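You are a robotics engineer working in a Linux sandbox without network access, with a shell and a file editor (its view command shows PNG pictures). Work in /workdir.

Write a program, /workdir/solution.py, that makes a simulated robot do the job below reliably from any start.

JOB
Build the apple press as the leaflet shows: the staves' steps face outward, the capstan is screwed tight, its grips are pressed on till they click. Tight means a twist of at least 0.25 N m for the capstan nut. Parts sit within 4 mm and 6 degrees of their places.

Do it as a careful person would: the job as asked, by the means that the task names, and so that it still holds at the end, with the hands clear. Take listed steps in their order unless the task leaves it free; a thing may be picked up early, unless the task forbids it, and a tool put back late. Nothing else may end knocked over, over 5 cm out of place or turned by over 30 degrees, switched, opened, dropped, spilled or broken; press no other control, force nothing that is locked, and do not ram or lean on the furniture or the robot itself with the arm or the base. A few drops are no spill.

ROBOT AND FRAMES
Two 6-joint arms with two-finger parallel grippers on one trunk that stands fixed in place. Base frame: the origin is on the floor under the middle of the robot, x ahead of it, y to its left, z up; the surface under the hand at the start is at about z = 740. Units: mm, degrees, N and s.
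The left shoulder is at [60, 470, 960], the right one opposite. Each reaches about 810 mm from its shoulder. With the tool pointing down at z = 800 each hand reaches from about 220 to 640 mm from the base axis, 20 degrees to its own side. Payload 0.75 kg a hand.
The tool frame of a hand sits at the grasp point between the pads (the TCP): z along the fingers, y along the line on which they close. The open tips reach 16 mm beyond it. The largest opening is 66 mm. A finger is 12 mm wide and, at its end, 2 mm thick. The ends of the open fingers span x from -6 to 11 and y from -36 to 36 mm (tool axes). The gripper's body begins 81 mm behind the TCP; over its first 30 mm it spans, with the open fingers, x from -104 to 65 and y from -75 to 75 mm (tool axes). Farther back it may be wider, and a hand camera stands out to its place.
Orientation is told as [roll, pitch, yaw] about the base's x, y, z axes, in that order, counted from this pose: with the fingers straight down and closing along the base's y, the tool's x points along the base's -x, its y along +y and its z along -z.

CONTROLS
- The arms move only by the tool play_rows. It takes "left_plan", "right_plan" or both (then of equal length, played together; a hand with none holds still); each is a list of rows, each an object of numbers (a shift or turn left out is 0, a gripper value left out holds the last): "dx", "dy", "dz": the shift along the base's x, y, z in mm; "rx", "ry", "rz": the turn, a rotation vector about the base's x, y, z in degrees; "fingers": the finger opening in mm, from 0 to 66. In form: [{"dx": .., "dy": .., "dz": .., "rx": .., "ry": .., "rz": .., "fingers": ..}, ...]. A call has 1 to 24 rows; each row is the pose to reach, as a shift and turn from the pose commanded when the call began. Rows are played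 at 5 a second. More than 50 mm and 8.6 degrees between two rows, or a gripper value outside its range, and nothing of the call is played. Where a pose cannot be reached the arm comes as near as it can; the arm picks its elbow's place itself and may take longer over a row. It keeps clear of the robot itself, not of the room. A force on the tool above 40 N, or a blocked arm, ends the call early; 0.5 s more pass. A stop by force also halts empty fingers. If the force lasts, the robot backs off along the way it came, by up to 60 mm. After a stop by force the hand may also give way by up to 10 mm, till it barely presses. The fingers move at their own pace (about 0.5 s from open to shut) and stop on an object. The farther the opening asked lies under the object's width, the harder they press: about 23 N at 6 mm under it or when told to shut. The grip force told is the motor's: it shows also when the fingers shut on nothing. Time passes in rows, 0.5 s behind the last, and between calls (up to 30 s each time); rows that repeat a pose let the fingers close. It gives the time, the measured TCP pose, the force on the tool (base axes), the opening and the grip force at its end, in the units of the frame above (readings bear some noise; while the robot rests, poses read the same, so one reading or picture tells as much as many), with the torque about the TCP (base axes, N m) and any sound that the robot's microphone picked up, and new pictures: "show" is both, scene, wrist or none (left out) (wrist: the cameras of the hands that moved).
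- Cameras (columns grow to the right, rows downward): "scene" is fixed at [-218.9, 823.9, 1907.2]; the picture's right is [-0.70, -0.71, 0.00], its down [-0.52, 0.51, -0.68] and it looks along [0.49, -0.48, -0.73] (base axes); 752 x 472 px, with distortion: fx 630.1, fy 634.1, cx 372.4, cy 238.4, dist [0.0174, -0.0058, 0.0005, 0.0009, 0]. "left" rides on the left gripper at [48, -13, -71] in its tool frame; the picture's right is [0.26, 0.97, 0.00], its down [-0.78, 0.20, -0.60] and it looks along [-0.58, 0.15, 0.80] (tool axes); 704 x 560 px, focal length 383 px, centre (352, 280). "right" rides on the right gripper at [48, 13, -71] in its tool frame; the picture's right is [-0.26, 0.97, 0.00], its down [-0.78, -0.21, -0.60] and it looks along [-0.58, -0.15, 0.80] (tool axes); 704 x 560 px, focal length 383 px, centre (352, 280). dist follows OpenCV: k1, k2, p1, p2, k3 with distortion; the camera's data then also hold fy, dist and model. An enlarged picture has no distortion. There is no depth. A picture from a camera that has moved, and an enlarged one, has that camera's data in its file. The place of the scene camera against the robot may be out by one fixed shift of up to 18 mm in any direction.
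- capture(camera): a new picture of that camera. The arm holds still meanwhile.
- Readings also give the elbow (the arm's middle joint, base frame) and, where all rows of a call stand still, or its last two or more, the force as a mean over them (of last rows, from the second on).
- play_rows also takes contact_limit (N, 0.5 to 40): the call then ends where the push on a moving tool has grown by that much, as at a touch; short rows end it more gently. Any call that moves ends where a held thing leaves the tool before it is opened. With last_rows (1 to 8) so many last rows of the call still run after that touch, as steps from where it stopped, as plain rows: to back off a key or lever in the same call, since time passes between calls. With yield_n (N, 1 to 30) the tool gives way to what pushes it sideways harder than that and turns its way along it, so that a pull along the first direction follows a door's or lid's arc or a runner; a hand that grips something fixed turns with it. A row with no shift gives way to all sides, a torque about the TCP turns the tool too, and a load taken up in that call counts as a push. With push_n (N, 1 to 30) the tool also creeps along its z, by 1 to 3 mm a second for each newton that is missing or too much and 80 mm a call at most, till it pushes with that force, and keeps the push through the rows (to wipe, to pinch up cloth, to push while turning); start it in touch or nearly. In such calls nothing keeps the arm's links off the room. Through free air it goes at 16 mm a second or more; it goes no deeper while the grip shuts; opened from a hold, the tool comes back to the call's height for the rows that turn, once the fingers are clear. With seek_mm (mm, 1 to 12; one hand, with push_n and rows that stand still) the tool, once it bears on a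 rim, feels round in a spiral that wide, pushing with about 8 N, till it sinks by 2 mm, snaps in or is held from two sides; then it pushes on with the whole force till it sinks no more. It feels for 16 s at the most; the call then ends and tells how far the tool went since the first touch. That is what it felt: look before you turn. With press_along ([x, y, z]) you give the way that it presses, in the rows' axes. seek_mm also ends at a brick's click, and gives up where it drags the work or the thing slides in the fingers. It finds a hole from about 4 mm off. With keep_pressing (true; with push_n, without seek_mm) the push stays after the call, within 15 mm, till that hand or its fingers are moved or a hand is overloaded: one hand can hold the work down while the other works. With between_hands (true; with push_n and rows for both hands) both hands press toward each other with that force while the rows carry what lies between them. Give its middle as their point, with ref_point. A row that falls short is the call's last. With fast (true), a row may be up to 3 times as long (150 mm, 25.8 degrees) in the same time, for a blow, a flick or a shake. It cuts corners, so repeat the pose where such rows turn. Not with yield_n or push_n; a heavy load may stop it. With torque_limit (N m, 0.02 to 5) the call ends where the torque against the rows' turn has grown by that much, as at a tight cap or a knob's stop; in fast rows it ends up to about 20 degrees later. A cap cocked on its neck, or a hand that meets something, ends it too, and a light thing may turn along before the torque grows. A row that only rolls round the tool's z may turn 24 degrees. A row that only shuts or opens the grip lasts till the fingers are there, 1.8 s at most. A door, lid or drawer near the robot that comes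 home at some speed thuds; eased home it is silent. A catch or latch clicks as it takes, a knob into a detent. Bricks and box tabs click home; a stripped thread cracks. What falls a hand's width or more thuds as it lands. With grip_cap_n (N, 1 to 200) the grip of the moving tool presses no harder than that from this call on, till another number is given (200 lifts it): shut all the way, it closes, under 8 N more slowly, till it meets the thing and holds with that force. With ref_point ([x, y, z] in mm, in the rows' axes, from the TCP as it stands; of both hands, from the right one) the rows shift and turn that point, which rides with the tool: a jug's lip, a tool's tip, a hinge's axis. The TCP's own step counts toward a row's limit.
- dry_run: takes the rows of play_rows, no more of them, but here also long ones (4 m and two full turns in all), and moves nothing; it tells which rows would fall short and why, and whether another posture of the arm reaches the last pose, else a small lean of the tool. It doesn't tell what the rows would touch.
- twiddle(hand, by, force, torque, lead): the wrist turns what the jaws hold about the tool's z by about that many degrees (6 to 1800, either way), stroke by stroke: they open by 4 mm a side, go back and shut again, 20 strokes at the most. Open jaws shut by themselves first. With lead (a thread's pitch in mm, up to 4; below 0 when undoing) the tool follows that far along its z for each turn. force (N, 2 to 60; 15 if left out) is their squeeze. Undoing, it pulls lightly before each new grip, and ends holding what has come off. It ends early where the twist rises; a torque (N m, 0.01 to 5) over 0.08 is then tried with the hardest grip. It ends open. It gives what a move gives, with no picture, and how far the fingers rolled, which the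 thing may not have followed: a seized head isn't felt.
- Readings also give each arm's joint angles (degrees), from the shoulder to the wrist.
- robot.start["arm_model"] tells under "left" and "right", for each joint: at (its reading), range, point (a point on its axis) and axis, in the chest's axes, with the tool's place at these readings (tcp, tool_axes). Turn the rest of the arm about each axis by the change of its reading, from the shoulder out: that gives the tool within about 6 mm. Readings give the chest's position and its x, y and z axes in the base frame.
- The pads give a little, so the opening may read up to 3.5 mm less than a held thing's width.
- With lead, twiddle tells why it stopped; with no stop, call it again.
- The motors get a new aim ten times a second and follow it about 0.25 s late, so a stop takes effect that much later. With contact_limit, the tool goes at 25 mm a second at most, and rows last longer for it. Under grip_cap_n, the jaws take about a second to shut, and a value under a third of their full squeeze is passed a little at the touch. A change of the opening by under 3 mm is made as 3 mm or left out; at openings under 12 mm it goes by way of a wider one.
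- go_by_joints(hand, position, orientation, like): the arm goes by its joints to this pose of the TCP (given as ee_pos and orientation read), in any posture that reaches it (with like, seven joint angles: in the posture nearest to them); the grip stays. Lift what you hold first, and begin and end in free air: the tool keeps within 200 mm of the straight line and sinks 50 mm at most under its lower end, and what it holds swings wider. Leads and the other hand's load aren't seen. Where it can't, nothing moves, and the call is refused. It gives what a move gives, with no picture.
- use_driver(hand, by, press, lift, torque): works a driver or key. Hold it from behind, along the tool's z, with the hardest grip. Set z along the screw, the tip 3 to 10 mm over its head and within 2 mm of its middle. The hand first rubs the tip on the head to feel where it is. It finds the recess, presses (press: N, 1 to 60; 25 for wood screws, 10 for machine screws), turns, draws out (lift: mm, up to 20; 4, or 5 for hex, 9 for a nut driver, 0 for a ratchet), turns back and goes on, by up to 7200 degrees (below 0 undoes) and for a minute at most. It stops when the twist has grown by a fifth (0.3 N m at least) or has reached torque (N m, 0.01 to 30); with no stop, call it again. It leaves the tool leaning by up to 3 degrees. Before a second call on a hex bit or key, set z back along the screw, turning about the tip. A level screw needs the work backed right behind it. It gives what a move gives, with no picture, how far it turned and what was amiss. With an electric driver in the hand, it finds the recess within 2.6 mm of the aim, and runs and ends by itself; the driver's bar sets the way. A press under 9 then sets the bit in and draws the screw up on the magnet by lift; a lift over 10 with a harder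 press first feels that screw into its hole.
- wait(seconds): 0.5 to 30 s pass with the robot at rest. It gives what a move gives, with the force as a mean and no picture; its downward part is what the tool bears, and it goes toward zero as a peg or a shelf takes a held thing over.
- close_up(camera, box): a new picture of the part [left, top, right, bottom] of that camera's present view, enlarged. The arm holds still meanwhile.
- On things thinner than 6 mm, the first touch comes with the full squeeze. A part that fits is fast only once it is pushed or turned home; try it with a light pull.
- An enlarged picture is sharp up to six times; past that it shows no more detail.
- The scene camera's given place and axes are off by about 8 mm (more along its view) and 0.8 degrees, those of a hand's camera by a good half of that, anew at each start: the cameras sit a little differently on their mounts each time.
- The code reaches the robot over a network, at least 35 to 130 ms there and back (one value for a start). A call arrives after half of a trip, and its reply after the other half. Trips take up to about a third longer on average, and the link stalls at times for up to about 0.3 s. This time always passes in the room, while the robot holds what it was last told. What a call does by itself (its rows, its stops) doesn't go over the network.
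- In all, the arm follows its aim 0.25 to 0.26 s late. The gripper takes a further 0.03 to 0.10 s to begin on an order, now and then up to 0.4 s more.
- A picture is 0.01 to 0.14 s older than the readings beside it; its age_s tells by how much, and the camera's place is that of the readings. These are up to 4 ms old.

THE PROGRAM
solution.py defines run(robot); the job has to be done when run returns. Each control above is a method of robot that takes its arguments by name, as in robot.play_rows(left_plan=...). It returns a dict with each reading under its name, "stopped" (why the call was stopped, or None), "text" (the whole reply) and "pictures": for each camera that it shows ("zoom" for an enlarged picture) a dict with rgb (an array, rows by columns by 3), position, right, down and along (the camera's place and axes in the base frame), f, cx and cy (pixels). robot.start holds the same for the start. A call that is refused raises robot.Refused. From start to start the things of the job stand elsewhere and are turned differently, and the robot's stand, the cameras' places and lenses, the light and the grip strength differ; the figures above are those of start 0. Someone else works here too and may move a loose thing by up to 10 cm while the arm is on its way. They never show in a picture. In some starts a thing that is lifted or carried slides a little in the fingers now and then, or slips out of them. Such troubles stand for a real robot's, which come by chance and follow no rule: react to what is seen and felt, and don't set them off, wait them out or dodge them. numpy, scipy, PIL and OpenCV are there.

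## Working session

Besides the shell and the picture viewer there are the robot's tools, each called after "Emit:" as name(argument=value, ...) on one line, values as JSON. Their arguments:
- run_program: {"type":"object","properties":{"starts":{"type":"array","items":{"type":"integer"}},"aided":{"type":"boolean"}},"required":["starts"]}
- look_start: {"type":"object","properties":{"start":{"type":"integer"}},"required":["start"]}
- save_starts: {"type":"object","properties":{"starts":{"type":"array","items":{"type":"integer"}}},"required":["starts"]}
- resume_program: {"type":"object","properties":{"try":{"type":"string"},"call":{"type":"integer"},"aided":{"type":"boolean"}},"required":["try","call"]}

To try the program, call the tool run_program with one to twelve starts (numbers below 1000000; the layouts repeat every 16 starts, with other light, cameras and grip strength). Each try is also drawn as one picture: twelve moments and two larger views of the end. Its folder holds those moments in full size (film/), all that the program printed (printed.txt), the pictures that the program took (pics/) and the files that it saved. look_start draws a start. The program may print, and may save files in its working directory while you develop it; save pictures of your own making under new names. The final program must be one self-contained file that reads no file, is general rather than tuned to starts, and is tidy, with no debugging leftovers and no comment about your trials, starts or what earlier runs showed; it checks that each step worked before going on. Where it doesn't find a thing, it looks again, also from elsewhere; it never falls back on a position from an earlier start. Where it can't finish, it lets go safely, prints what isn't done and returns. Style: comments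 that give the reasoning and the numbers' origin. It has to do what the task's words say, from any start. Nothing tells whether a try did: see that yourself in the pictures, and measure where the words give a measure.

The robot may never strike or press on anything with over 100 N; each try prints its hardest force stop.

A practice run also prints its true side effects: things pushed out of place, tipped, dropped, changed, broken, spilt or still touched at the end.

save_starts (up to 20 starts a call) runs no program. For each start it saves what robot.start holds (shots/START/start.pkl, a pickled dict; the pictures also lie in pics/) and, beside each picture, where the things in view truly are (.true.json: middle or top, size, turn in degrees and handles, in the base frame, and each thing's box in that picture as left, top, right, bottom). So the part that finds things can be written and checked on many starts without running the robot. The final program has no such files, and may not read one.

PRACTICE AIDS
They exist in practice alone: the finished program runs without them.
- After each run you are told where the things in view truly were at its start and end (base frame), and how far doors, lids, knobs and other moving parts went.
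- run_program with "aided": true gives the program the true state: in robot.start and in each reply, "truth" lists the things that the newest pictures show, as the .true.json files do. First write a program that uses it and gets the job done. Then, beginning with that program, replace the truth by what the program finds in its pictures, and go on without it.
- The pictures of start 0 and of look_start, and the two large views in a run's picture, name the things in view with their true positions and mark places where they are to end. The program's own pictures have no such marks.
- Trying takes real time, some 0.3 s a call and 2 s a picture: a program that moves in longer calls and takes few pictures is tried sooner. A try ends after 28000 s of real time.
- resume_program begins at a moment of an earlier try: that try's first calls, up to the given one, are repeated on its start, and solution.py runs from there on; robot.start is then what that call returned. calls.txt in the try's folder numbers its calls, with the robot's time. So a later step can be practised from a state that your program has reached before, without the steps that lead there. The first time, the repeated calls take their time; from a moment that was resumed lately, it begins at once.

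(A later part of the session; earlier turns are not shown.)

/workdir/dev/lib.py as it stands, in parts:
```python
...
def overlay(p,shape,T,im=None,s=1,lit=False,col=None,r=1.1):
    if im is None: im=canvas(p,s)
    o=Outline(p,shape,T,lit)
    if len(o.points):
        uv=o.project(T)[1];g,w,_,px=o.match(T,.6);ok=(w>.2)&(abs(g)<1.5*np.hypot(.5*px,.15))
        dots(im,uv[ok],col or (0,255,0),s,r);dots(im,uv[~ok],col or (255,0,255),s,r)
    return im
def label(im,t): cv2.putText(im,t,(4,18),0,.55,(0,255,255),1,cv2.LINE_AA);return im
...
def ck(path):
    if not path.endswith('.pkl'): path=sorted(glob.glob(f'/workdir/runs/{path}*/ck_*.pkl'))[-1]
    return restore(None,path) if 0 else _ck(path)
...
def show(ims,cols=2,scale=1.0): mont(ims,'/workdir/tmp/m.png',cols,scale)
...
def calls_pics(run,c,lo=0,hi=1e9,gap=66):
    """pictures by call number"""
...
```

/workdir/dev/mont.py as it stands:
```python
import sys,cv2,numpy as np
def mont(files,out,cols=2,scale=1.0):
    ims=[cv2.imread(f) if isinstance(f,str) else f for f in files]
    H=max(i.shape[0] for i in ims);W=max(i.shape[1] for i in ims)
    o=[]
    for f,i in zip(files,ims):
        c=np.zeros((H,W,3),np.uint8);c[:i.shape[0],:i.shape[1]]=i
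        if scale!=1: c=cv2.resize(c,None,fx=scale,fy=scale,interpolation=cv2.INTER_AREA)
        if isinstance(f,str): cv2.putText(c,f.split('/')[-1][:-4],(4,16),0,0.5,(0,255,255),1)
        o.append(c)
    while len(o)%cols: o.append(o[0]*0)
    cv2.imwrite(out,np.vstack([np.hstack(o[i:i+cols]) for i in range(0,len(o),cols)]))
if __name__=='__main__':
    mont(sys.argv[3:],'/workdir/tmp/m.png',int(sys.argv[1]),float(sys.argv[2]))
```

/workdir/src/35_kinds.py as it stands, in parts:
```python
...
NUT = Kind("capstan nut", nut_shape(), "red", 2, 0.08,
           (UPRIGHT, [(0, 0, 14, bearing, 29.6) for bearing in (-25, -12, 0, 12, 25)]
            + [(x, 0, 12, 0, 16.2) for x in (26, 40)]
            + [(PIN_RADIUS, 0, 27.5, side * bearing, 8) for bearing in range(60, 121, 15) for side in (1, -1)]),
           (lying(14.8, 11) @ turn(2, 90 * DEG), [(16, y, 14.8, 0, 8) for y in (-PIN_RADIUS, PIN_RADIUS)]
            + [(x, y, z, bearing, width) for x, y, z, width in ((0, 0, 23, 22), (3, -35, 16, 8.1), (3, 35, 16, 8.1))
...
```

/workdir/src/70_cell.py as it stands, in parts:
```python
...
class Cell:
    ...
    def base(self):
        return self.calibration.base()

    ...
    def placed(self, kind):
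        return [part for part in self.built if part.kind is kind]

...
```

```bash
cd /workdir; cat src/55_arm.py; sed -n 150,273p src/40_vision.py; cat dev/trace.py dev/stress.py dev/hook.py dev/lib.py
```

```text
# ---------------------------------------------------------------- moving a soft arm

OPEN = 66.0


class Stopped(Trouble):
    """The robot ended a move by itself."""


class Friction:
    """How far a joint's aim must lie beyond the place where it is to stop.

    A joint sags with its load, and sticks within a band that widens with the load. The
    figures come from slow moves up and down; each settled move refines them.
    """

    def __init__(self):
        # Per joint, in degrees: sag per N m, band, band per N m, and a rest that follows what is carried.
        self.values = np.array([[0, 0.12, 0, 0], [-0.185, 0.73, 0.062, 0], [-0.14, 0.25, 0.08, 0],
                                [0, 0.12, 0, 0], [-0.5, 0.2, 0, 0], [0, 0.15, 0, 0]]) * DEG
        doubt = np.array([[0, 0.04, 0, 0.02], [0.02, 0.15, 0.015, 0.08], [0.04, 0.1, 0.02, 0.08],
                          [0, 0.05, 0, 0.05], [0.3, 0.06, 0, 0.05], [0, 0.05, 0, 0.05]]) * DEG
        self.covariance = doubt[:, :, None] ** 2 * np.eye(4)

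    @staticmethod
    def terms(load, way):
        return np.stack([load, way, way * abs(load), np.ones_like(load)], -1)

    def lead(self, load, way):
        return dot(self.terms(load, way), self.values)

    def learn(self, load, way, lead, noise):
        for joint in np.nonzero(way)[0]:
            terms, covariance = self.terms(load, way)[joint], self.covariance[joint]
            covariance[3, 3] += (0.015 * DEG) ** 2
            variance = terms @ covariance @ terms + noise[joint] ** 2
            surprise = lead[joint] - terms @ self.values[joint]
            if surprise ** 2 < 12 * variance:
                gain = covariance @ terms / variance
                self.values[joint] += gain * surprise
                covariance -= np.outer(gain, gain) * variance


class Arm:
    """One arm, commanded in true joint angles."""

    # Readings kept well inside the joints' ranges, away from a straight elbow or wrist,
    # and from postures in which the hand comes near its own arm.
    LOWEST = np.array([-110, -40, 33, -165, 14, -168]) * DEG
    HIGHEST = np.array([110, 69, 145, 165, 114, 168]) * DEG
    # N m per radian that a joint trails its aim, and how many N m friction leaves unsure. The
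    # lag tells a push far better than the force reading does, which is 20 N out along a stretched arm.
    STIFFNESS = np.array([110, 310, 410, 50, 115, 18.0])
    UNSURE = np.array([0.4, 2.0, 1.5, 3.0, 0.4, 1.0])

    def __init__(self, robot, hand, calibration, heard):
        self.robot, self.hand, self.calibration, self.heard = robot, hand, calibration, heard
        self.geometry, self.friction = calibration.geometry[hand], Friction()
        self.reply = {key: value for key, value in robot.start.items() if key.startswith(hand)}
        self.aim = read_tool(self.reply, hand)  # the pose last commanded, from which rows count
        self.anchored = False  # whether that pose is truly known
        self.held = None  # a part, with its pose in the tool's frame
        self.pinched = 0.0  # the gap at which the fingers first held it

    @property
    def offsets(self):
        return self.calibration.offsets(self.hand)

    @property
    def readings(self):
        return self.geometry.joints(read_tool(self.reply, self.hand))

    @property
    def joints(self):
        return self.readings + self.offsets

    @property
    def tool(self):
        return self.geometry.tool(self.joints)

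    @property
    def gap(self):
        return self.reply[self.hand + "_finger_gap"]

    def allows(self, joints, slack=0.0):
        return ((joints - self.offsets > self.LOWEST - slack) & (joints - self.offsets < self.HIGHEST + slack)).all(-1)

    def strain(self, joints):
        """A cost that grows toward the limits; a nearly straight elbow is the least exact."""
        room = np.minimum(joints - self.offsets - self.LOWEST, self.HIGHEST - joints + self.offsets)
        return dot(np.exp(-np.maximum(room, 0) / (np.array([6, 4, 12, 10, 8, 8]) * DEG)), [1, 1, 2, 1, 1.5, 1])

    def load(self, joints):
        """Gravity's torque on each joint in N m, from rough masses in kg."""
        shoulder, elbow, wrist, palm, tool = self.geometry.links(joints)
        at = [link[..., :3, 3] for link in (shoulder, elbow, wrist, tool)]
        masses = [(1, 0.8, 0.3 * at[0] + 0.7 * at[1]), (2, 0.75, 0.38 * at[1] + 0.62 * at[2]),
                  (4, 0.75, 0.57 * at[2] + 0.43 * at[3]), (4, self.held.kind.mass if self.held else 0, at[3])]
        result = np.zeros(np.shape(joints))
        for joint, link in ((1, shoulder), (2, elbow), (4, palm)):
            for last, mass, centre in masses:
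                if last >= joint:
                    result[..., joint] += 9.81e-3 * mass * dot(np.cross(UP, centre - link[..., :3, 3]), link[..., :3, 1])
        return result

    def note(self, reply):
        self.reply.update({key: value for key, value in reply.items() if key.startswith(self.hand)})
        self.heard.update(re.findall("[a-z]+", str(reply.get("heard") or "")))

    def anchor(self):
        """Command the present pose outright, since rows count from a pose that no reading tells."""
        aim = self.geometry.tool(self.readings + self.friction.lead(self.load(self.joints), np.zeros(6)))
        angles = Rotation.from_matrix((aim @ TOOL_DOWN)[:3, :3]).as_euler("xyz", degrees=True)
        with suppress(self.robot.Refused):  # then it is tried again before the next move
            self.note(self.robot.go_by_joints(hand=self.hand, position=aim[:3, 3].tolist(), orientation=angles.tolist(),
                                              like=list(self.reply[self.hand + "_joint angles"])))
            self.aim, self.anchored = aim, True

    def play(self, path, ways, fingers=None):
        """Play true joint angles as rows, each led by what friction asks for the way that its joints go."""
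        if not self.anchored:
            self.anchor()
        aims = []
        for aim in self.geometry.tool(path - self.offsets + self.friction.lead(self.load(path), ways)):
            last = aims[-1] if aims else self.aim
            step = step_of(inverse(last) @ aim)
            pieces = int(max(norm(step[:3]) / 48, norm(step[3:]) / (8.3 * DEG))) + 1
            aims += [last @ nudge(step * k / pieces) for k in range(1, pieces + 1)]
        for first in range(0, len(aims), 24):
            rows = []
            for aim in aims[first:first + 24]:
                change = np.r_[aim[:3, 3] - self.aim[:3, 3], step_of(aim @ inverse(self.aim))[3:] / DEG]
                rows.append(dict(zip(("dx", "dy", "dz", "rx", "ry", "rz"), change.tolist())))
                if fingers is not None:
                    rows[-1]["fingers"] = float(fingers)
            reply = self.robot.play_rows(**{self.hand + "_plan": rows})
            self.note(reply)
            self.aim = aim
            if reply["stopped"] or "out of reach" in reply["text"]:
                self.aim, self.anchored = read_tool(reply, self.hand), False
                raise Stopped(f"the {self.hand} arm was stopped: {reply['stopped'] or 'out of reach'}")

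    def follow(self, path, fingers=None, free=True, hold=2):
        """Go along joint angles, one row each, and rest with the aim in the middle of the sticking band.

        An aim left at the band's edge would let the arm creep on. Only a free move teaches
        the friction model.
        """
        start = self.joints
        steps = np.diff(np.r_[[start], path], axis=0)
        ways = np.clip(steps / (0.02 * DEG), -1, 1)
        path = np.r_[[start], path, np.repeat(path[-1:], hold + 1, 0)]
        ways = np.r_[0.8 * ways[:1], ways, np.repeat(ways[-1:], hold, 0), np.zeros((1, 6))]
        lead = self.friction.lead(self.load(path[-1]), ways[-2])
        self.play(path, ways, fingers)
        if free:
            went = (self.joints - path[max(len(path) - hold - 6, 0)]) * ways[-2]
            # Each call's aim comes out some 0.35 mm and 0.15 degrees off.
            noise = np.sqrt(np.linalg.inv(self.geometry.jacobian(path[-1])) ** 2 @ np.repeat([0.35, 0.15 * DEG], 3) ** 2)
            way = np.where((went > 0.03 * DEG) & (abs(ways[-2]) == 1), ways[-2], 0)
            self.friction.learn(self.load(path[-1]), way, lead + path[-1] - self.joints, noise + 0.03 * DEG)

    def travel(self, corners, fingers=None, speed=30.0):
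        """Go through joint-space corners, easing in and out of each leg; speed is in mm a row."""
        last = self.joints
        path = [] if fingers is None or abs(fingers - self.gap) < 2 else [last] * 2
        for corner in corners:
            rows = int(1.5 * self.distance(last, corner) / speed) + 2
            path += [last + (corner - last) * (1 - np.cos(np.pi * k / rows)) / 2 for k in range(1, rows + 1)]
            last = corner
        self.follow(np.array(path), fingers)

    @staticmethod
    def distance(first, second):
        """About how far the hand's parts travel between two postures."""
        return norm((second - first) * [600, 600, 400, 260, 260, 200])

    def line(self, tool, speed):
        """Joint angles along a straight line to a tool pose, and which of them the arm can get to."""
        step = step_of(inverse(self.tool) @ tool)
        rows = int((norm(step[:3]) + 100 * norm(step[3:])) / speed) + 1
        path = self.geometry.joints(self.tool @ nudge(step * np.arange(1, rows + 1)[:, None] / rows))
        return path, np.minimum.accumulate(self.allows(path, np.array([5, 1, 5, 6, 6, 4]) * DEG))

    def slide(self, tool, speed=8.0, free=True):
        path, possible = self.line(tool, speed)
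        if not possible.all():
            raise Trouble(f"the {self.hand} arm can't reach that far")
        self.follow(path, free=free)

    def rise(self, height, speed=8.0):
        """Go straight up, as far as the arm can."""
        path, possible = self.line(shift(z=height) @ self.tool, speed)
        if possible.any():
            self.follow(path[possible], free=False)

    def settle(self, tool, point=np.zeros(3), within=0.6, tries=4):
        """Correct till a point that rides with the tool is over its place; height may be off by more."""
        def error():
            return norm((place(self.tool, point[None]) - place(tool, point[None]))[0] * [1, 1, 0.4])

        for _ in range(tries):
            if error() < within and norm(step_of(inverse(tool) @ self.tool)[3:]) < 0.6 * DEG:
                break
            self.follow(self.geometry.joints(tool)[None])
        if error() > within + 4:
            self.anchored = False
            raise Trouble(f"the {self.hand} hand stays {error():.0f} mm off its aim")

    def set_fingers(self, opening, rows=3):
        self.play(np.repeat(self.joints[None], rows, 0), np.zeros((rows, 6)), opening)

    def levers(self, point):
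        """N m on each joint for a newton along x, y and z at a point that rides with the tool."""
        jacobian = self.geometry.jacobian(self.joints)
        return (jacobian[:3] + np.cross(jacobian[3:].T, self.tool[:3, :3] @ point).T) / 1000

    def push(self, point, force):
        """Aim so far past the present posture that a point which can't move pushes with this force, and no other way."""
        aim = self.joints + force @ self.levers(point) / self.STIFFNESS
        self.play(np.repeat(aim[None], 6, 0), np.zeros((6, 6)))

    def felt(self, point, aim):
        """The force with which a point pushes, from how far the joints trail an aim."""
        levers = self.levers(point) / self.UNSURE
        return np.linalg.solve(levers @ levers.T + np.eye(3) / 30 ** 2, levers @ ((aim - self.joints) * self.STIFFNESS / self.UNSURE))
        left_seen, right_seen = dot(left, toward) > 0, dot(right, toward) > 0
        convex = dot(np.cross(left, right), tangents) > 0
        contour = (left_seen != right_seen) & convex
        crease = left_seen & right_seen & convex & (dot(left, right) < 0.85)
        # Between faces of one paint the one that looks up more is the brighter, and an
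        # upward face is brighter than the hollow behind it.
        lift = np.where(left_seen, left[:, 2], 0.3) - np.where(right_seen, right[:, 2], 0.3)
        sign = np.sign(lift) * (abs(lift) > 0.25) * lit_from_above
        if lit_from_above:
            crease &= abs(lift) > 0.6
        keep = (contour | crease) & (abs(dot(tangents, toward)) < 0.97)
        keep[keep] = picture.sees(place(frame, points[keep]))
        keep[keep] = ~shape.hides(eye, points[keep], 0.2)
        self.points, self.tangents, self.sign = points[keep], tangents[keep], sign[keep]
        self.contour = contour[keep]

    def project(self, frames, chosen=slice(None)):
        """Camera coordinates, pixels and the pixel direction to each edge's left."""
        to_camera = inverse(self.picture.frame) @ frames
        local = place(to_camera, self.points[chosen])
        heading = self.tangents[chosen] @ np.swapaxes(to_camera[..., :3, :3], -1, -2)
        along = unit(heading[..., :2] * local[..., 2:] - local[..., :2] * heading[..., 2:])
        return local, self.picture.pixels(local), along[..., ::-1] * [1, -1]

    def rough_scores(self, frames, slack):
        """For many poses, the number of samples with a like edge within slack mm."""
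        picture, stride = self.picture, len(self.points) // 140 + 1
        chosen = slice(RANDOM.integers(stride), None, stride)
        local, pixels, normals = self.project(frames, chosen)
        sign, count, maps = self.sign[chosen], Edges.DIRECTIONS, edges_of(picture.image).directed
        heading = np.arctan2(normals[..., 1], normals[..., 0]) + np.pi * (sign < 0)
        layer = np.round(heading * count / (2 * np.pi)).astype(int)
        column, row = np.moveaxis(np.round(pixels.clip(0, picture.size - 1)).astype(int), -1, 0)
        distance = np.minimum(maps[layer % count, row, column], maps[(layer + count // 2 * (sign == 0)) % count, row, column])
        near = np.maximum(1 - distance / 4 / np.clip(slack * picture.focal / local[..., 2], 1.5, 60), 0)
        return stride * np.where(picture.holds(pixels, 0), near, 0.3).sum(-1)

    def match(self, frame, slack):
        """Per sample: the gap in mm to the best edge within slack mm, its weight, and how a pose step closes it."""
        picture, edges = self.picture, edges_of(self.picture.image)
        local, pixels, normals = self.project(frame)
        scale = picture.focal / local[:, 2]
        reach = np.clip(slack * scale, 1.8, 30)
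        offsets = np.arange(-np.ceil(reach.max()) - 1.5, np.ceil(reach.max()) + 1.6, 0.5)
        line = pixels[:, None] + normals[:, None] * offsets[:, None]
        beside = normals[:, None, ::-1] * [1.6, -1.6]
        profile = sum(sample(edges.tone, line + k * beside) for k in range(-2, 3)) / 5
        change = profile[:, 2:] - profile[:, :-2]
        slope = np.where(self.sign[:, None] == 0, abs(change).max(2), (change * self.sign[:, None, None]).max(2))
        before, slope, after, offsets = slope[:, :-2], slope[:, 1:-1], slope[:, 2:], offsets[2:-2]
< truncated lines 279-360 >
    if not QUIET[0] and (f.share > .4 or sys._getframe(1).f_code.co_name != '<genexpr>'): print('     fit %s %s %.2f/%d' % (sys._getframe(1).f_code.co_name, NAMES[id(shape)], f.share, f.count), (f.frame - guess)[:3, 3].round(1), (step_of(f.frame @ inverse(guess))[3:] / DEG).round(1))
    return f
import sys
def wrapm(cls, name, before=None, after=None):
    f = getattr(cls, name)
    def g(s, *a, **k):
        if before: before(s, *a, **k)
        r = f(s, *a, **k)
        if after: after(s, r, *a, **k)
        return r
    setattr(cls, name, g)
def _plan(s, p, *a):
    if p is None: print('  #%d plan NONE' % s.robot.n); return
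    print('  #%d plan' % s.robot.n, p.part.kind.name, p.arm.hand, 'final' if p.final else 'RELAY>%s %s' % (p.goal[:2, 3].round(), p.goal[2, :3].round(1)), '%.1f' % p.cost, 'w %.0f' % p.width, 'at', p.part.frame[:3, 3].round(), 'lean %.0f/%.0f' % (np.arccos(-p.tool[2, 2]) / DEG, np.arccos(-(p.goal @ inverse(p.in_hand))[2, 2]) / DEG))
wrapm(Handling, 'take', before=_plan)
wrapm(Planner, 'plan_shove', after=lambda s, p, part: print('  #%d SHOVE' % s.robot.n, part.kind.name, part.middle.round(), p and (p.arm.hand, round(p.cost, 1), p.travel[:2, 3].round(), 'stave' if p.grasp else 'hand')))
wrapm(Cell, 'search', before=lambda s, k, r: (print('  #%d SEARCH' % s.robot.n, k.name, r, s.last_seen.get(k, np.eye(4))[:3, 3].round()), QUIET.__setitem__(0, True)), after=lambda s, r, k, *a: (print('  #%d SEARCHED' % s.robot.n, r, r and s.loose[-1].frame[:3, 3].round(1), r and s.loose[-1].frame[2, :3].round(2), 'cpu %.0f' % time.process_time()), QUIET.__setitem__(0, False)))
CASES = [0]
def _pin(s, r, kind, spot, pictures, ground):
    CASES[0] += 1
    if CASES[0] < 14:
        shots = s.shots; s.shots = deque(list(shots)[-min(len(pictures), 14):], maxlen=60); dump('case_%04d_%d.pkl' % (s.robot.n, CASES[0]), (s, kind, spot, r)); s.shots = shots
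wrapm(Cell, 'pin_down', after=_pin)
_plaus = plausibility
def plausibility(kind, clues, relief, fit):
    m = _plaus(kind, clues, relief, fit)
    if m > .25: print('     plaus %.2f  %.2f/%d' % (m, fit.share, fit.count), len(clues), fit.frame[:3, 3].round(), fit.frame[2, :3].round(2))
    return m
def _settle(s, r, tool, point=np.zeros(3), *a):
    e = (place(s.tool, point[None]) - place(tool, point[None]))[0]
    if norm(e * [1, 1, .4]) > 1.6: print('     settle', e.round(1))
wrapm(Arm, 'settle', after=_settle)
wrapm(Handling, 'take', after=lambda s, r, p: print('    #%d taken gap %.1f' % (s.robot.n, p.arm.gap)))
wrapm(Handling, 'insert', after=lambda s, r, p, *a: print('    #%d down' % s.robot.n, (p.arm.tool @ p.arm.held.frame - s.base @ r)[:3, 3].round(1), 'gap %.1f' % p.arm.gap))
0 and wrapm(Arm, 'felt', after=lambda s, r, point, aim: print('     felt', r.round(1), ((aim - s.joints) / DEG).round(1), s.reply[s.hand + '_contact_force']))
wrapm(Arm, 'push', after=lambda s, r, point, force: print('     push', force, s.reply[s.hand + '_contact_force'], place(s.tool, point[None])[0].round(1), s.heard))
wrapm(Job, 'wind', after=lambda s, r, *a: print('    #%d wind' % s.robot.n, r))
wrapm(Handling, 'refit', after=lambda s, r, part, *a: print('     refit', r, part.frame[:3, 3].round(1), 'yaw %.1f' % (yaw_of(part.frame) / DEG), (part.frame[:2, 2] / DEG).round(1)))
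def _obs(s, r, *a):
    if r: print('    observe changed', [(p.kind.name, p.frame[:3, 3].round().tolist()) for p in s.loose if p.kind is not STAVE or abs(p.frame[2, 3] - s.table - 6) > 3], 'missing', {k.name: n for k, n in s.missing().items()})
wrapm(Cell, 'observe', after=_obs)
_measure = measure
def measure(kind, *a):
    f = _measure(kind, *a)
    if QUIET[0] and f: print('     found', kind.name, '%.2f/%d' % (f.share, f.count), f.frame[:3, 3].round(), f.frame[2, :3].round(1))
    return f
def _ck(c, tag):
    shots = c.shots; c.shots = deque(list(shots)[-1:], maxlen=60); checkpoint(c, tag); c.shots = shots
wrapm(Handling, 'recover', before=lambda s: s.todo() and _ck(s, 'trouble'))
_todo = Job.todo
def todo(s):
    steps = _todo(s)
    def one(name, f):
        def g():
            print('== #%d t=%.0f cpu=%.0f %s (%d)' % (s.robot.n, s.robot.time, time.process_time(), name, len(steps))); QUIET[0] = s.rack is None
            if len(steps) <= STOP_AT: raise KeyboardInterrupt
            f(); _ck(s, '')
        return g
    return [(n, one(n, f)) for n, f in steps]
Job.todo = todo
# ---- injected drops: DROPS[kind name] = list of ('rise'|'carry'|'over', ...) used up one per take
DROPS = {}
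def _drop(arm, when):
    q = DROPS.get(arm.held.kind.name) if arm.held else None
    if q and q[0] == when:
        q.pop(0); print('  #%d INJECTED DROP' % arm.robot.n, when, (arm.tool @ arm.held.frame)[:3, 3].round()); arm.set_fingers(OPEN if arm.gap > 25 else arm.gap + 25); raise Stopped('injected drop')
    if q and q[0] is None and when == 'over': q.pop(0)
wrapm(Handling, 'take', after=lambda s, r, p: _drop(p.arm, 'rise'))
wrapm(Handling, 'sight_support', before=lambda s, arm, *a: _drop(arm, 'over'))
_travel = Arm.travel
def travel(s, corners, *a):
    q = DROPS.get(s.held.kind.name) if s.held else None
    if q and q[0] == 'carry':
        _travel(s, corners[:-1] + [corners[-1] + ((corners[-2] if len(corners) > 1 else s.joints) - corners[-1]) * RANDOM.uniform(.3, .7)], *a); _drop(s, 'carry')
    _travel(s, corners, *a)
Arm.travel = travel
RESUME, STOP_AT, FIX = None, -1, None
def run(robot):
    robot = Spy(robot)
    c = restore(robot, RESUME) if RESUME else Job(robot)
    if FIX: c = FIX(c)
    try: c.work()
    except KeyboardInterrupt: pass
    except Exception: traceback.print_exc(); _ck(c, 'crash')
    import resource
    dump('log.pkl', LOG); print(' ' * 2100); print('END left', len(c.todo()), 'calls', robot.n, 'cpu %.0f' % time.process_time(), 'MB', resource.getrusage(0).ru_maxrss // 1024)

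# ======== random drops, to practise recovery (dev only)
import random
_rng = random.Random(os.getpid() * 7919 + int(time.time()))
P_DROP, MAX_DROPS, NDROP = 0.2, 4, [0]
def _arm_drop(s, plan):
    DROPS.clear()
    if NDROP[0] < MAX_DROPS and _rng.random() < P_DROP: DROPS[plan.part.kind.name] = [_rng.choices(['rise', 'carry', 'over'], [3, 6, 1])[0]]
wrapm(Handling, 'take', before=_arm_drop)
_drop0 = _drop
def _drop(arm, when):
    try: _drop0(arm, when)
    except Stopped: NDROP[0] += 1; raise
def travel(s, corners, *a):
    q = DROPS.get(s.held.kind.name) if s.held else None
    if q and q[0] == 'carry':
        k = _rng.randrange(len(corners)); last = corners[k - 1] if k else s.joints
        _travel(s, corners[:k] + [last + (corners[k] - last) * _rng.uniform(.1, .9)], *a); _drop(s, 'carry')
    _travel(s, corners, *a)
Arm.travel = travel
_note = Arm.note
def note(s, reply):
    _note(s, reply)
    for t in reply.get('truth') or []:
        if t['centre'][2] < 600: print('FLOOR', t['name'], t['centre']); raise KeyboardInterrupt
    if s.robot.n > 1700: print('TOO LONG'); raise KeyboardInterrupt
Arm.note = note


# ======== development harness (not part of the final program)
import pickle, time, traceback, os, io
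np.set_printoptions(precision=2, suppress=True, linewidth=200)
LOG = []
KINDS = {kind.name: kind for kind in (STRAINER, BOARD, SPACER, COLLAR, STAVE, HOOP, NUT, GRIP, FULL_RACK)}
U6 = np.array([1, 1, 1, DEG, DEG, DEG])
class Spy:
    def __init__(s, robot, n=0):
        s._r = robot; s.n = n; s.start = robot.start; s.Refused = robot.Refused; s.truth = {}; s.last = None; s.time = 0
    def __getattr__(s, name):
        f = getattr(s._r, name)
        def call(**kw):
            r = f(**kw); s.n += 1; s.last = r; s.time = r.get('time', s.time)
            LOG.append(dict(n=s.n, name=name, kw=kw, r={k: v for k, v in r.items() if k != 'pictures'}))
            odd = [l for l in r.get('text', '').split('\n') if 'short' in l or 'sound' in l or 'heard' in l]
            if r.get('stopped') or odd: print('  #%d' % s.n, name, r.get('stopped'), odd)
            return r
        return call
class Pk(pickle.Pickler):
    def persistent_id(s, o):
        if isinstance(o, Spy): return ('robot',)
        if isinstance(o, type) and globals().get(o.__name__) is o: return ('g', o.__name__)
        if type(o).__name__ == 'Kind': return ('kind', o.name)
        if isinstance(o, (Relief, Body)): return ('none',)
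        if isinstance(o, Picture): return ('pic', dict(rgb=cv2.imencode('.png', o.image.rgb)[1].tobytes(), f=o.focal, cx=o.centre[0] + .5, cy=o.centre[1] + .5), o.frame)
        if isinstance(o, np.ndarray) and o.dtype == np.uint8 and o.ndim == 3: return ('im', cv2.imencode('.png', o)[1].tobytes())
class Upk(pickle.Unpickler):
    robot = None
    def persistent_load(s, p):
        dec = lambda b: cv2.imdecode(np.frombuffer(b, np.uint8), 1)
        if p[0] == 'robot': return s.robot
        if p[0] == 'g': return globals()[p[1]]
        if p[0] == 'kind': return KINDS[p[1]]
        if p[0] == 'im': return dec(p[1])
        if p[0] == 'pic': return Picture({**p[1], 'rgb': dec(p[1]['rgb'])}, p[2])
def dump(name, x):
    with open(name, 'wb') as f: Pk(f).dump(x)
def undump(name, robot=None):
    u = Upk(open(name, 'rb')); u.robot = robot; return u.load()
def checkpoint(c, tag=''):
    dump('ck_%04d.pkl' % c.robot.n, c); print('checkpoint', c.robot.n, tag)
def upgrade(c):
    c.last_seen = {k: v if v.ndim == 2 else shift(*(v - k.shape.middle)) for k, v in c.last_seen.items()}
    if not hasattr(c, 'easel'): c.easel = easel(c.blocks.faces[:, 0, 0] + 2.5, c.blocks.faces[:, 0, 1] + 2.5, c.table)
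def restore(robot, path):
    robot.n = int(path.split('_')[-1][:-4]) if robot else 0; c = undump(path, robot); c.bodies = {h: Body(a) for h, a in c.arms.items()}
    upgrade(c); c.remap()
    return c
def truth(c, name=None):
    for t in c.robot.last.get('truth', []):
        if name is None or t['name'] == name: print('   TRUE', t['name'], t['centre'], t['yaw'], t['tilt'])
def zoomview(c, arm, target, dist, el, bearing, half):
    q = vantage_points(arm, target, dist, el, 20000); eye = (arm.geometry.tool(q) @ c.calibration.mount(arm.hand))[:, :3, 3] - target
    q = q[np.argsort(abs(wrap(np.arctan2(eye[:, 1], eye[:, 0]) - bearing * DEG)))]
    q = c.free_postures(arm, q, 200); c.go(arm, q[0], OPEN); p = c.shoot(arm)
    uv = p.project(target[None])[0]; h = half * p.focal / norm(p.frame[:3, 3] - target)
    bx = [max(uv[0] - h * 1.257, 0), max(uv[1] - h, 0), min(uv[0] + h * 1.257, 704), min(uv[1] + h, 560)]
    d = c.robot.close_up(camera=arm.hand, box=[int(v) for v in bx])['pictures']['zoom']; c.shots.append((arm.hand, d, arm.gap))
def old2new(c):
    k = c.calibration; k.values[26] += 2; k.guess[26] += 2; k.views = [(h, q, T @ shift(z=2), w) for h, q, T, w in k.views]
    for p in c.built:
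        if p.kind is STAVE: p.frame[2, 3] = 0
    c.remap(); return c
import sys,glob,pickle,time
sys.path.insert(0,'/workdir/dev')
for _f in sorted(glob.glob('/workdir/src/*.py')): exec(compile(open(_f).read(),_f,'exec'))
from mont import mont
np.set_printoptions(precision=2,suppress=True,linewidth=200)
def canvas(p,s=1,gamma=.7):
    im=(255*(p.image.rgb[...,::-1]/255.)**gamma).astype(np.uint8)
    return cv2.resize(im,None,fx=s,fy=s,interpolation=cv2.INTER_CUBIC)
def dots(im,uv,col,s=1,r=.9):
    for u,v in (uv+.5)*s-.5:
        if abs(u)<5000 and abs(v)<5000: cv2.circle(im,(int(u*16),int(v*16)),int(r*16),col,-1,cv2.LINE_AA,4)
    return im
def overlay(p,shape,T,im=None,s=1,lit=False,col=None,r=1.1):
    if im is None: im=canvas(p,s)
    o=Outline(p,shape,T,lit)
    if len(o.points):
        uv=o.project(T)[1];g,w,_,px=o.match(T,.6);ok=(w>.2)&(abs(g)<1.5*np.hypot(.5*px,.15))
        dots(im,uv[ok],col or (0,255,0),s,r);dots(im,uv[~ok],col or (255,0,255),s,r)
    return im
def label(im,t): cv2.putText(im,t,(4,18),0,.55,(0,255,255),1,cv2.LINE_AA);return im
def crop(im,uv,pad=25,size=470):
    lo=uv.min(0)-pad;hi=uv.max(0)+pad;c=(lo+hi)/2;h=max(hi-lo)/2;k=size/(2*h)
    return cv2.warpAffine(im,np.array([[k,0,size/2-k*c[0]],[0,k,size/2-k*c[1]]]),(size,size),flags=cv2.INTER_CUBIC)
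class FakeRobot:
    def __init__(s,n): s.start=pickle.load(open(f'/workdir/shots/{n%16}/start.pkl','rb'))
def unpack(shots): return [(h,{**d,'rgb':cv2.imdecode(d['rgb'],1)},*r) for h,d,*r in shots]
def load(run,cls=None):
    D=pickle.load(open(f'/workdir/runs/{run}/data.pkl','rb'));c=(cls or Cell)(FakeRobot(int(run.split('start')[1])))
    c.calibration.values=D['cal'];c.shots=unpack(D['shots']);return c,D
U=np.array([1,1,1,DEG,DEG,DEG])

exec(compile(open('/workdir/dev/hook.py').read(),'hook','exec'))
def ck(path):
    if not path.endswith('.pkl'): path=sorted(glob.glob(f'/workdir/runs/{path}*/ck_*.pkl'))[-1]
    return restore(None,path) if 0 else _ck(path)
def _ck(path):
    c=undump(path);c.bodies={h:Body(a) for h,a in c.arms.items()}
    upgrade(c); c.remap()
    return c
def show(ims,cols=2,scale=1.0): mont(ims,'/workdir/tmp/m.png',cols,scale)
class Plot:
    def __init__(s,x0,x1,y0,y1,size=480,title=''):
        s.b=(x0,x1,y0,y1);s.n=size;s.im=np.full((size,size,3),255,np.uint8)
        def ticks(a,b):
            st=10**np.floor(np.log10((b-a)/4)); st*=5 if (b-a)/st>20 else 2 if (b-a)/st>10 else 1
            return np.arange(np.ceil(a/st)*st,b,st)
        for x in ticks(x0,x1): cv2.line(s.im,s.px(x,y0),s.px(x,y1),(220,)*3); cv2.putText(s.im,'%g'%x,(s.px(x,y0)[0],size-4),0,.33,(0,0,0))
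        for y in ticks(y0,y1): cv2.line(s.im,s.px(x0,y),s.px(x1,y),(220,)*3); cv2.putText(s.im,'%g'%y,(2,s.px(x0,y)[1]),0,.33,(0,0,0))
        cv2.putText(s.im,title,(40,14),0,.45,(0,0,0))
    def px(s,x,y): return (int((x-s.b[0])/(s.b[1]-s.b[0])*s.n),int((s.b[3]-y)/(s.b[3]-s.b[2])*s.n))
    def dot(s,x,y,col=(0,0,0),r=2): cv2.circle(s.im,s.px(x,y),r,col,-1,cv2.LINE_AA)
import json
def pics(run,c,lo=0,hi=1e9,gap=66):
    out=[]
    for f in sorted(glob.glob(f'/workdir/runs/{run}/pics/*.json')):
        n,h=f.split('/')[-1][:-5].split('_')[:2]
        if h not in HANDS or not lo<=int(n)<=hi or f.endswith('true.json'): continue
        d=json.load(open(f)); d['rgb']=cv2.imread(f[:-4]+'png')[...,::-1].copy(); out.append((int(n),c.picture(h,d,gap)))
    return out
def calls_pics(run,c,lo=0,hi=1e9,gap=66):
    """pictures by call number"""
    caps=[int(l.split()[0]) for l in open(f'/workdir/runs/{run}/calls.txt') if l.split()[-1]=='capture']
    fs=[f for f in sorted(glob.glob(f'/workdir/runs/{run}/pics/*.json'),key=lambda f:int(f.split('/')[-1].split('_')[0])) if not f.endswith('true.json') and not f.split('/')[-1].startswith('000')]
    out=[]
    for n,f in zip(caps,fs):
        if lo<=n<=hi:
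            d=json.load(open(f)); d['rgb']=cv2.imread(f[:-4]+'png')[...,::-1].copy(); out.append((n,c.picture(f[:-5].split('_')[-1],d,gap)))
    return out
def relim(c,x0=150,x1=1000,y0=-700,y1=750,s=.6):
    h=c.relief.layers[:,0].reshape(1750,850)/4
    im=cv2.applyColorMap(np.clip(h*1.6+25*(h>0),0,255).astype(np.uint8),cv2.COLORMAP_TURBO)[y0+900:y1+900,x0-150:x1-150]
    return cv2.resize(np.ascontiguousarray(np.rot90(np.flipud(im))),None,fx=s,fy=s,interpolation=cv2.INTER_AREA)
```

```bash
cd /workdir; grep -n "" runs/044_start79/printed.txt | sed -n '1,400p' | cut -c1-200 | awk 'NR>1' | tail -150
```

```text
251:     refit True [ -0.4 -66.2  -0.4] yaw -90.6 [-0.1  0.3]
252:checkpoint 526 
253:== #526 t=1330 cpu=91 stand a stave in a slot (8)
254:  #526 plan stave left final 2.0 w 7 at [338. 395. 745.] lean 20/20
255:     fit measure stave 0.66/148 [-1.  -1.  -0.3] [ 0.  -0.2  0.3]
256:     fit measure stave 0.38/164 [-1.1 -2.   0.3] [-0.1  0.3 -0.2]
257:     fit approach stave 0.69/108 [-0.2 -0.2 -0.1] [ 0.  -0.1 -0.3]
258:     fit check_hold stave 0.77/104 [ 0.7  0.2 -0.3] [-0.1 -0.3  0.1]
259:    #542 taken gap 5.6
260:     fit check_hold stave 0.87/104 [ 0.5 -0.8 -0.3] [-0.3 -0.1  0.1]
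261:     fit sight_base base 0.55/81 [ 0.1 -0.4  0.4] [ 0.  0. -0.]
262:    #551 down [-0.8  0.2  1. ] gap 5.6
263:     fit refit stave 0.80/143 [-0.1 -0.   0.3] [-0.2  0.   0. ]
264:     refit True [-46.7 -46.6   0.3] yaw -135.0 [0.  0.2]
265:checkpoint 554 
266:== #554 t=1396 cpu=97 put the hoop on the staves (7)
267:  #554 plan basket hoop left final 2.0 w 4 at [649. 461. 735.] lean 1/0
268:     fit measure basket hoop 0.76/380 [ 1.5 -0.9  0.2] [-0.2 -0.2 -0.1]
269:     fit approach basket hoop 0.74/186 [-0.3 -0.2 -0.3] [-0.  -0.2  0.1]
270:     fit check_hold basket hoop 0.79/125 [-0.2  0.2 -1.8] [-0.4  0.7  0.1]
271:    #564 taken gap 3.6
272:     fit check_hold basket hoop 0.80/124 [-0.   0.  -0.3] [ 0.2  0.1 -0. ]
273:     fit sight_base base 0.49/118 [-0.9 -0.  -0.1] [-0.  -0.1 -0. ]
274:     settle [-1.4  1.3 -4.2]
275:    #574 down [-1.6  0.6  6.9] gap 3.6
276:     fit refit basket hoop 0.87/179 [-1.8 -1.  -0.6] [-0.3  0.1 -0.4]
277:     refit True [-1.8 -1.  88.4] yaw -45.4 [0.1 0.3]
278:checkpoint 577 
279:== #577 t=1443 cpu=100 put the capstan nut on the spindle (6)
280:  #577 plan capstan nut right final 2.9 w 8 at [ 584. -318.  738.] lean 60/60
281:     fit measure capstan nut 0.84/264 [-0.  -0.4  0.1] [0.4 0.1 0.3]
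282:     fit approach capstan nut 0.82/121 [ 0.5 -0.  -0.4] [0.1 0.  0.1]
283:     fit check_hold capstan nut 0.82/179 [ 0.3 -1.  -1.2] [-0.6 -0.7 -0.3]
284:    #590 taken gap 7.2
285:     fit check_hold capstan nut 0.80/166 [ 0.3 -0.2 -0.3] [-0.3 -0.5 -0.1]
286:     fit sight_base base 0.00/0 [0. 0. 0.] [0. 0. 0.]
287:    #602 down [ 0.4 -0.8 -1.3] gap 7.2
288:     fit refit capstan nut 0.79/79 [ 0.1 -0.7 -0.8] [ 0.  -0.1  1.3]
289:     refit True [  0.1  -0.7 113.2] yaw 91.3 [-0.1 -0. ]
290:checkpoint 605 
291:== #605 t=1514 cpu=103 screw the capstan nut tight (5)
292:     fit refit capstan nut 0.72/140 [0.8 0.3 0.8] [ 0.6  1.  -1.3]
293:     refit True [  0.8   0.3 114. ] yaw -68.0 [ 1.  -0.6]
294:     fit refit capstan nut 0.70/131 [0.7 0.2 0.1] [0.9 0.9 2.7]
295:     refit True [  0.7   0.2 113.1] yaw -64.8 [ 0.9 -0.9]
296:     fit refit capstan nut 0.74/125 [ 0.6  0.2 -0.2] [0.6 0.4 0.8]
297:     refit True [  0.6   0.2 112. ] yaw -64.2 [ 0.4 -0.6]
298:     fit refit capstan nut 0.74/140 [0.8 0.3 0.4] [0.7 1.  0.4]
299:     refit True [  0.8   0.3 111.4] yaw -66.0 [ 1.  -0.7]
300:     fit refit capstan nut 0.74/140 [ 0.7  0.3 -0.3] [0.6 0.9 0. ]
301:     refit True [  0.7   0.3 110.2] yaw -66.0 [ 0.8 -0.6]
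302:     fit refit capstan nut 0.68/121 [ 0.4  0.1 -0.5] [0.6 0.5 1. ]
303:     refit True [  0.4   0.1 108.8] yaw -65.1 [ 0.5 -0.6]
304:     fit refit capstan nut 0.74/136 [0.7 0.3 0.5] [ 0.7  1.  -0.8]
305:     refit True [  0.7   0.3 108.4] yaw -67.9 [ 1.  -0.7]
306:     fit refit capstan nut 0.74/135 [ 0.7  0.3 -0. ] [0.6 0.8 0.3]
307:     refit True [  0.7   0.3 107.5] yaw -67.4 [ 0.8 -0.6]
308:     fit refit capstan nut 0.71/134 [0.7 0.2 0.2] [ 0.8  0.9 -0.1]
309:     refit True [  0.7   0.2 106.8] yaw -68.1 [ 0.9 -0.8]
310:     fit refit capstan nut 0.69/124 [ 0.4  0.  -0.3] [0.7 0.4 2.9]
311:     refit True [  0.4   0.  105.6] yaw -64.3 [ 0.4 -0.7]
312:     fit refit capstan nut 0.75/133 [0.6 0.2 0. ] [ 0.6  0.7 -0.2]
313:     refit True [  0.6   0.2 104.7] yaw -66.0 [ 0.7 -0.6]
314:     push [0. 0. 0.] [3.8, -2.2, 0.8] [560.6  71.7 905.7] {'thud'}
315:    #705 wind False
316:     fit refit capstan nut 0.70/119 [ 0.4  0.1 -0.3] [0.8 0.5 0.3]
317:     refit True [  0.4   0.1 103.5] yaw -72.9 [ 0.5 -0.8]
318:     push [0. 0. 0.] [2.2, -1.7, -1.9] [526.5 150.4 904.1] {'thud'}
319:    #719 wind True
320:     fit refit capstan nut 0.73/213 [ 0.5  0.1 -0.4] [-0.1  0.3 -2.1]
321:     refit True [  0.5   0.1 102.9] yaw 74.5 [0.3 0.1]
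322:checkpoint 722 
323:== #722 t=1819 cpu=107 put a grip on the capstan (4)
324:  #722 plan capstan grip right final 1.5 w 25 at [ 429. -214.  750.] lean 10/78
325:     fit measure capstan grip 0.86/112 [-1.9 -1.6 -1.3] [0.  0.  1.1]
326:     fit measure capstan grip 0.36/125 [-1.4 -0.6 -2.1] [-0.1 -0.   0.5]
327:     fit approach capstan grip 0.88/112 [ 0.2  0.1 -0.2] [ 0.  -0.   0.1]
328:     fit check_hold capstan grip 0.84/107 [-0.4  1.2  1.5] [ 0.3  0.2 -1.3]
329:    #736 taken gap 23.6
330:     fit check_hold capstan grip 0.91/161 [-0.5 -0.2 -0.1] [-0.2  0.7  0. ]
331:     fit refit capstan nut 0.60/41 [ 0.7 -2.7  7.1] [-1.3  0.7  2.2]
332:     refit True [  1.1  -2.6 110. ] yaw 76.6 [1.  1.5]
333:     fit check_hold capstan grip 0.91/165 [0.1 0.  0. ] [ 0.1 -0.1  0. ]
334:     fit refit capstan nut 0.56/40 [ 0.8 -4.   4.8] [-0.5  0.4  2.7]
335:     refit True [  1.9  -6.6 114.8] yaw 79.3 [1.3 2. ]
336:     fit check_hold capstan grip 0.92/162 [-0. -0.  0.] [-0.1  0.   0. ]
337:     fit refit capstan nut 0.57/45 [ 0.8 -1.3  7. ] [-1.6  0.6  1.5]
338:     refit True [  2.7  -7.9 121.8] yaw 80.8 [1.8 3.6]
339:    #750 down [-0.4  0.8  0.7] gap 23.6
340:     fit refit capstan grip 0.72/43 [-0.2 -1.1  2.1] [ 0.6 -0.1 -0. ]
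341:     refit True [ -6.6 -67.  146.2] yaw 20.7 [1.7 3. ]
342:checkpoint 753 
343:== #753 t=1882 cpu=109 press the grip on till it clicks (4)
344:     push [-0. -0. -8.] [-2.0, 1.6, 1.1] [521.4  43.6 970.5] set()
345:     push [ -0.  -0. -14.] [5.4, -3.6, 4.5] [516.8  47.5 957.9] set()
346:     push [ -0.  -0. -20.] [-1.6, 1.7, 2.7] [511.8  51.7 936.6] set()
347:     push [ -0.  -0. -26.] [2.3, -0.7, 7.1] [507.2  58.8 913.8] set()
348:     push [ -0.  -0. -32.] [1.9, -2.4, 20.8] [502.4  60.2 909.3] set()
349:     push [ -0.  -0. -38.] [2.8, -1.4, 3.7] [489.8  71.3 865.7] set()
350:     push [ -0.  -0. -44.] [5.9, -4.5, 22.7] [485.9  74.9 856.6] set()
351:     fit refit capstan nut 0.27/256 [-0.3 -0.9  0.4] [ 2.2  0.  12.8]
352:     refit False [  2.7  -7.9 121.8] yaw 80.8 [1.8 3.6]
353:     fit refit capstan nut 0.25/329 [0.6 0.6 3.9] [ -2.8  -1.7 -40.6]
354:     refit False [  2.7  -7.9 121.8] yaw 80.8 [1.8 3.6]
355:     fit refit capstan nut 0.27/262 [ 0.2 -0.2  3. ] [1.4 0.2 9.3]
356:     refit False [  2.7  -7.9 121.8] yaw 80.8 [1.8 3.6]
357:Trying to press the grip on till it clicks: the capstan nut isn't seen on the spindle.
358:checkpoint 776 trouble
359:== #776 t=1936 cpu=110 put the capstan nut on the spindle (5)
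360:  #776 SEARCH capstan nut (110, 220) [531.  98. 913.]
361:     plaus 0.53  0.64/961 3 [527. 106. 896.] [0. 0. 1.]
362:     plaus 0.47  0.61/631 3 [527. 106. 917.] [-0.02  0.05 -1.  ]
363:     plaus 0.38  0.50/1605 5 [527. 106. 895.] [-0.01  0.    1.  ]
364:  #799 SEARCHED False False False cpu 119
365:  #799 SEARCH capstan nut (110, 300, 1000) [531.  98. 913.]
366:     plaus 0.51  0.63/917 3 [528. 106. 893.] [-0.01  0.01  1.  ]
367:     plaus 0.44  0.57/1524 5 [528. 106. 893.] [ 0. -0.  1.]
368:     plaus 0.60  0.68/558 3 [526. 106. 893.] [-0.01  0.01  1.  ]
369:     plaus 0.50  0.47/419 3 [533. 125. 913.] [0.11 0.03 0.99]
370:     plaus 0.51  0.49/454 3 [533. 128. 915.] [0.11 0.06 0.99]
371:     plaus 0.42  0.54/1471 5 [528. 106. 892.] [ 0. -0.  1.]
372:     plaus 0.26  0.45/1018 5 [528. 106. 915.] [ 0.07  0.   -1.  ]
373:  #856 SEARCHED False False False cpu 138
374:Trying to put the capstan nut on the spindle: the capstan nut isn't to be found.
375:checkpoint 856 trouble
376:== #856 t=2189 cpu=138 put the capstan nut on the spindle (5)
377:  #856 SEARCH capstan nut (110, 300, 1000) [0. 0. 0.]
378:     plaus 0.41  0.53/845 3 [527. 105. 893.] [-0.01  0.01  1.  ]
379:     plaus 0.44  0.56/1470 5 [527. 107. 895.] [ 0.   -0.01  1.  ]
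380:     plaus 0.33  0.27/171 3 [550. 137. 904.] [0.99 0.08 0.12]
381:     plaus 0.29  0.24/188 3 [523. 149. 903.] [-0.99  0.11 -0.08]
382:     plaus 0.49  0.46/214 3 [544. 139. 898.] [-1.    0.05  0.05]
383:     plaus 0.44  0.56/1467 5 [527. 107. 895.] [ 0.   -0.01  1.  ]
384:  #910 SEARCHED False False False cpu 158
385:Trying to put the capstan nut on the spindle: the capstan nut isn't to be found.
386:checkpoint 910 trouble
387:== #910 t=2365 cpu=159 put the capstan nut on the spindle (5)
388:  #910 SEARCH capstan nut (110, 300, 1000) [0. 0. 0.]
389:     plaus 0.42  0.56/880 3 [528. 106. 893.] [0.01 0.01 1.  ]
390:     plaus 0.42  0.57/853 3 [528. 106. 893.] [0.01 0.   1.  ]
391:     plaus 0.46  0.58/1445 5 [528. 105. 893.] [ 0.01 -0.    1.  ]
392:     plaus 0.36  0.52/1025 5 [528. 105. 915.] [-0.02  0.01 -1.  ]
393:  #934 SEARCHED True [527.8 105.2 893. ] [ 0.01 -0.    1.  ] cpu 168
394:  #934 plan capstan nut left final 1.9 w 8 at [528. 105. 893.] lean 20/20
395:     fit measure capstan nut 0.75/331 [0.9 0.4 0.2] [ 0.2  0.1 -0.8]
396:     fit approach capstan nut 0.72/261 [-0.5  0.3 -0. ] [-0.1  0.  -0.4]
397:  #946 play_rows stopped in row 8 (left hand): the held thing left the tool; the commanded pose is now the measured one []
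398:Trying to put the capstan nut on the spindle: the left arm was stopped: stopped in row 8 (left hand): the held thing left the tool; the commanded pose is now the measured one.
399:checkpoint 946 trouble
400:== #948 t=2474 cpu=170 put the capstan nut on the spindle (5)
```

```bash
cd /workdir; cat > /tmp/e.py <<'E'
from lib import *
c=ck('/workdir/runs/044_start79/ck_0722.pkl')
nut=c.placed(NUT)[0]
ps=calls_pics('044_start79',c,737,753,23.6)
print([n for n,p in ps])
ims=[]
for n,p in ps:
    im=overlay(p,NUT.shape,c.base@nut.frame,s=1)
    ims.append(label(im,str(n)))
show(ims,2,1.0)
E
dev/x /tmp/e.py; sed -n 195,273p src/40_vision.py
```

```text
[740, 742, 744, 753]
        beside = normals[:, None, ::-1] * [1.6, -1.6]
        profile = sum(sample(edges.tone, line + k * beside) for k in range(-2, 3)) / 5
        change = profile[:, 2:] - profile[:, :-2]
        slope = np.where(self.sign[:, None] == 0, abs(change).max(2), (change * self.sign[:, None, None]).max(2))
        before, slope, after, offsets = slope[:, :-2], slope[:, 1:-1], slope[:, 2:], offsets[2:-2]
        faint = 0.014 + 0.3 * edges.faint  # the wood's figure, and what the mean along the edge leaves of the grain
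        strength = np.maximum(slope - faint, 0)
        strength = strength / (strength + 2 * faint) * ((slope >= before) & (slope > after))
        best = np.argmax(strength * np.maximum(1 - (offsets / (1.2 * reach[:, None])) ** 2, 0), 1)
        rows = np.arange(len(best))
        # In the tone a strong edge lies toward its dark side, so it is placed by the light itself.
        light = profile[rows[:, None], best[:, None] + np.arange(5), abs(change[rows, best + 1]).argmax(1)[:, None]] ** 3
        (a, b, c), weight = abs(light[:, 2:] - light[:, :-2]).T, strength[rows, best]
        gap = offsets[best] + np.clip(0.25 * (a - c) / np.minimum(a - 2 * b + c, -0.05 * b - 1e-9), -0.9, 0.9)
        pull = np.c_[normals, -dot(normals, local[:, :2]) / local[:, 2]] @ picture.frame[:3, :3].T @ frame[:3, :3]
        weight = weight * (abs(gap) < 1.2 * reach) * picture.holds(pixels)
        return gap / scale, weight, np.c_[pull, np.cross(self.points, pull)], 1 / scale


class Fit:
    """A fitted pose, its covariance, and how many of the samples in view found their edge."""

    def __init__(self, frame, covariance, found, count):
        self.frame, self.covariance, self.found, self.count = frame, covariance, found, count
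        self.share = found / max(count, 1)
        self.surplus = found - 0.3 * count  # over chance; unlike the share, it doesn't favour a pose that shows fewer edges


def refine(shape, pictures, frame, guess, doubt, slacks=(1.5, 1.0, 0.6, 0.6), lit_from_above=False):
    """Gauss-Newton on the gaps between a shape's edges and the pictures', held to a guess by its doubt."""
    prior = np.linalg.inv(doubt)
    outlines = [Outline(picture, shape, frame, lit_from_above) for picture in pictures]
    outlines = [outline for outline in outlines if len(outline.points)]
    if not outlines:
        return Fit(guess, doubt, 0, 0)
    for slack in slacks:
        gap, weight, pull, pixel = (np.concatenate(item) for item in zip(*(o.match(frame, slack) for o in outlines)))
        # An edge is placed to half a pixel, a model's edge to some 0.15 mm.
        noise = np.hypot(0.5 * pixel, 0.15)
        away, step = step_of(inverse(guess) @ frame), np.zeros(6)
        for _ in range(4):
            trust = weight / (1 + ((gap - pull @ step) / np.maximum(noise, slack / 3)) ** 2) ** 2
            # Neighbouring samples share their errors, so each counts as a quarter.
            weighted = pull.T * (trust / noise ** 2 / 4)
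            information = weighted @ pull + prior
            step = np.linalg.solve(information, weighted @ gap - prior @ away)
        frame = frame @ nudge(step)
    found = (np.minimum(2 * weight, 1) * np.exp(-0.5 * ((gap - pull @ step) / (1.5 * noise)) ** 2)).sum()
    return Fit(frame, np.linalg.inv(information), found, len(gap))


def fit_shape(shape, pictures, guess, doubt, lit_from_above=False, tries=1200):
    """The pose that suits the pictures best, among those that the guess and its doubt allow.

    Poses drawn from the doubt are scored, and the best few bred with ever less spread and
    slack; those that still differ are refined.
    """
    root = np.linalg.cholesky(doubt)
    sway = np.sqrt(np.trace(doubt[:3, :3]) + np.trace(doubt[3:, 3:]) * shape.radius ** 2 / 3)
    best, width = np.zeros((1, 6)), 1.2
    while sway * width > 0.8:
        draws = np.r_[best, best[RANDOM.integers(len(best), size=tries)] + width * RANDOM.normal(size=(tries, 6))]
        outlines = [Outline(picture, shape, guess @ nudge(root @ best[0]), lit_from_above) for picture in pictures]
        frames = guess @ nudge(draws @ root.T)
        scores = sum(outline.rough_scores(frames, max(1.0, sway * width / 2.5)) for outline in outlines)
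        scores = scores * (1 - 0.002 * dot(draws, draws))
        best, width = distinct(draws[np.argsort(-scores)], width / 2, 24), width * 0.55
    fits = [refine(shape, pictures, guess @ nudge(root @ draw), guess, doubt, lit_from_above=lit_from_above)
            for draw in np.r_[distinct(best, 1.0 / sway, 4), np.zeros((1, 6))]]
    return max(fits, key=lambda fit: fit.found * np.sqrt(fit.share))


def distinct(ranked, apart, count):
    """The first few of ranked points that lie apart from each other."""
    chosen = []
    while len(ranked) and len(chosen) < count:
        chosen.append(ranked[0])
        ranked = ranked[norm(ranked - ranked[0]) > apart]
    return np.array(chosen)
```

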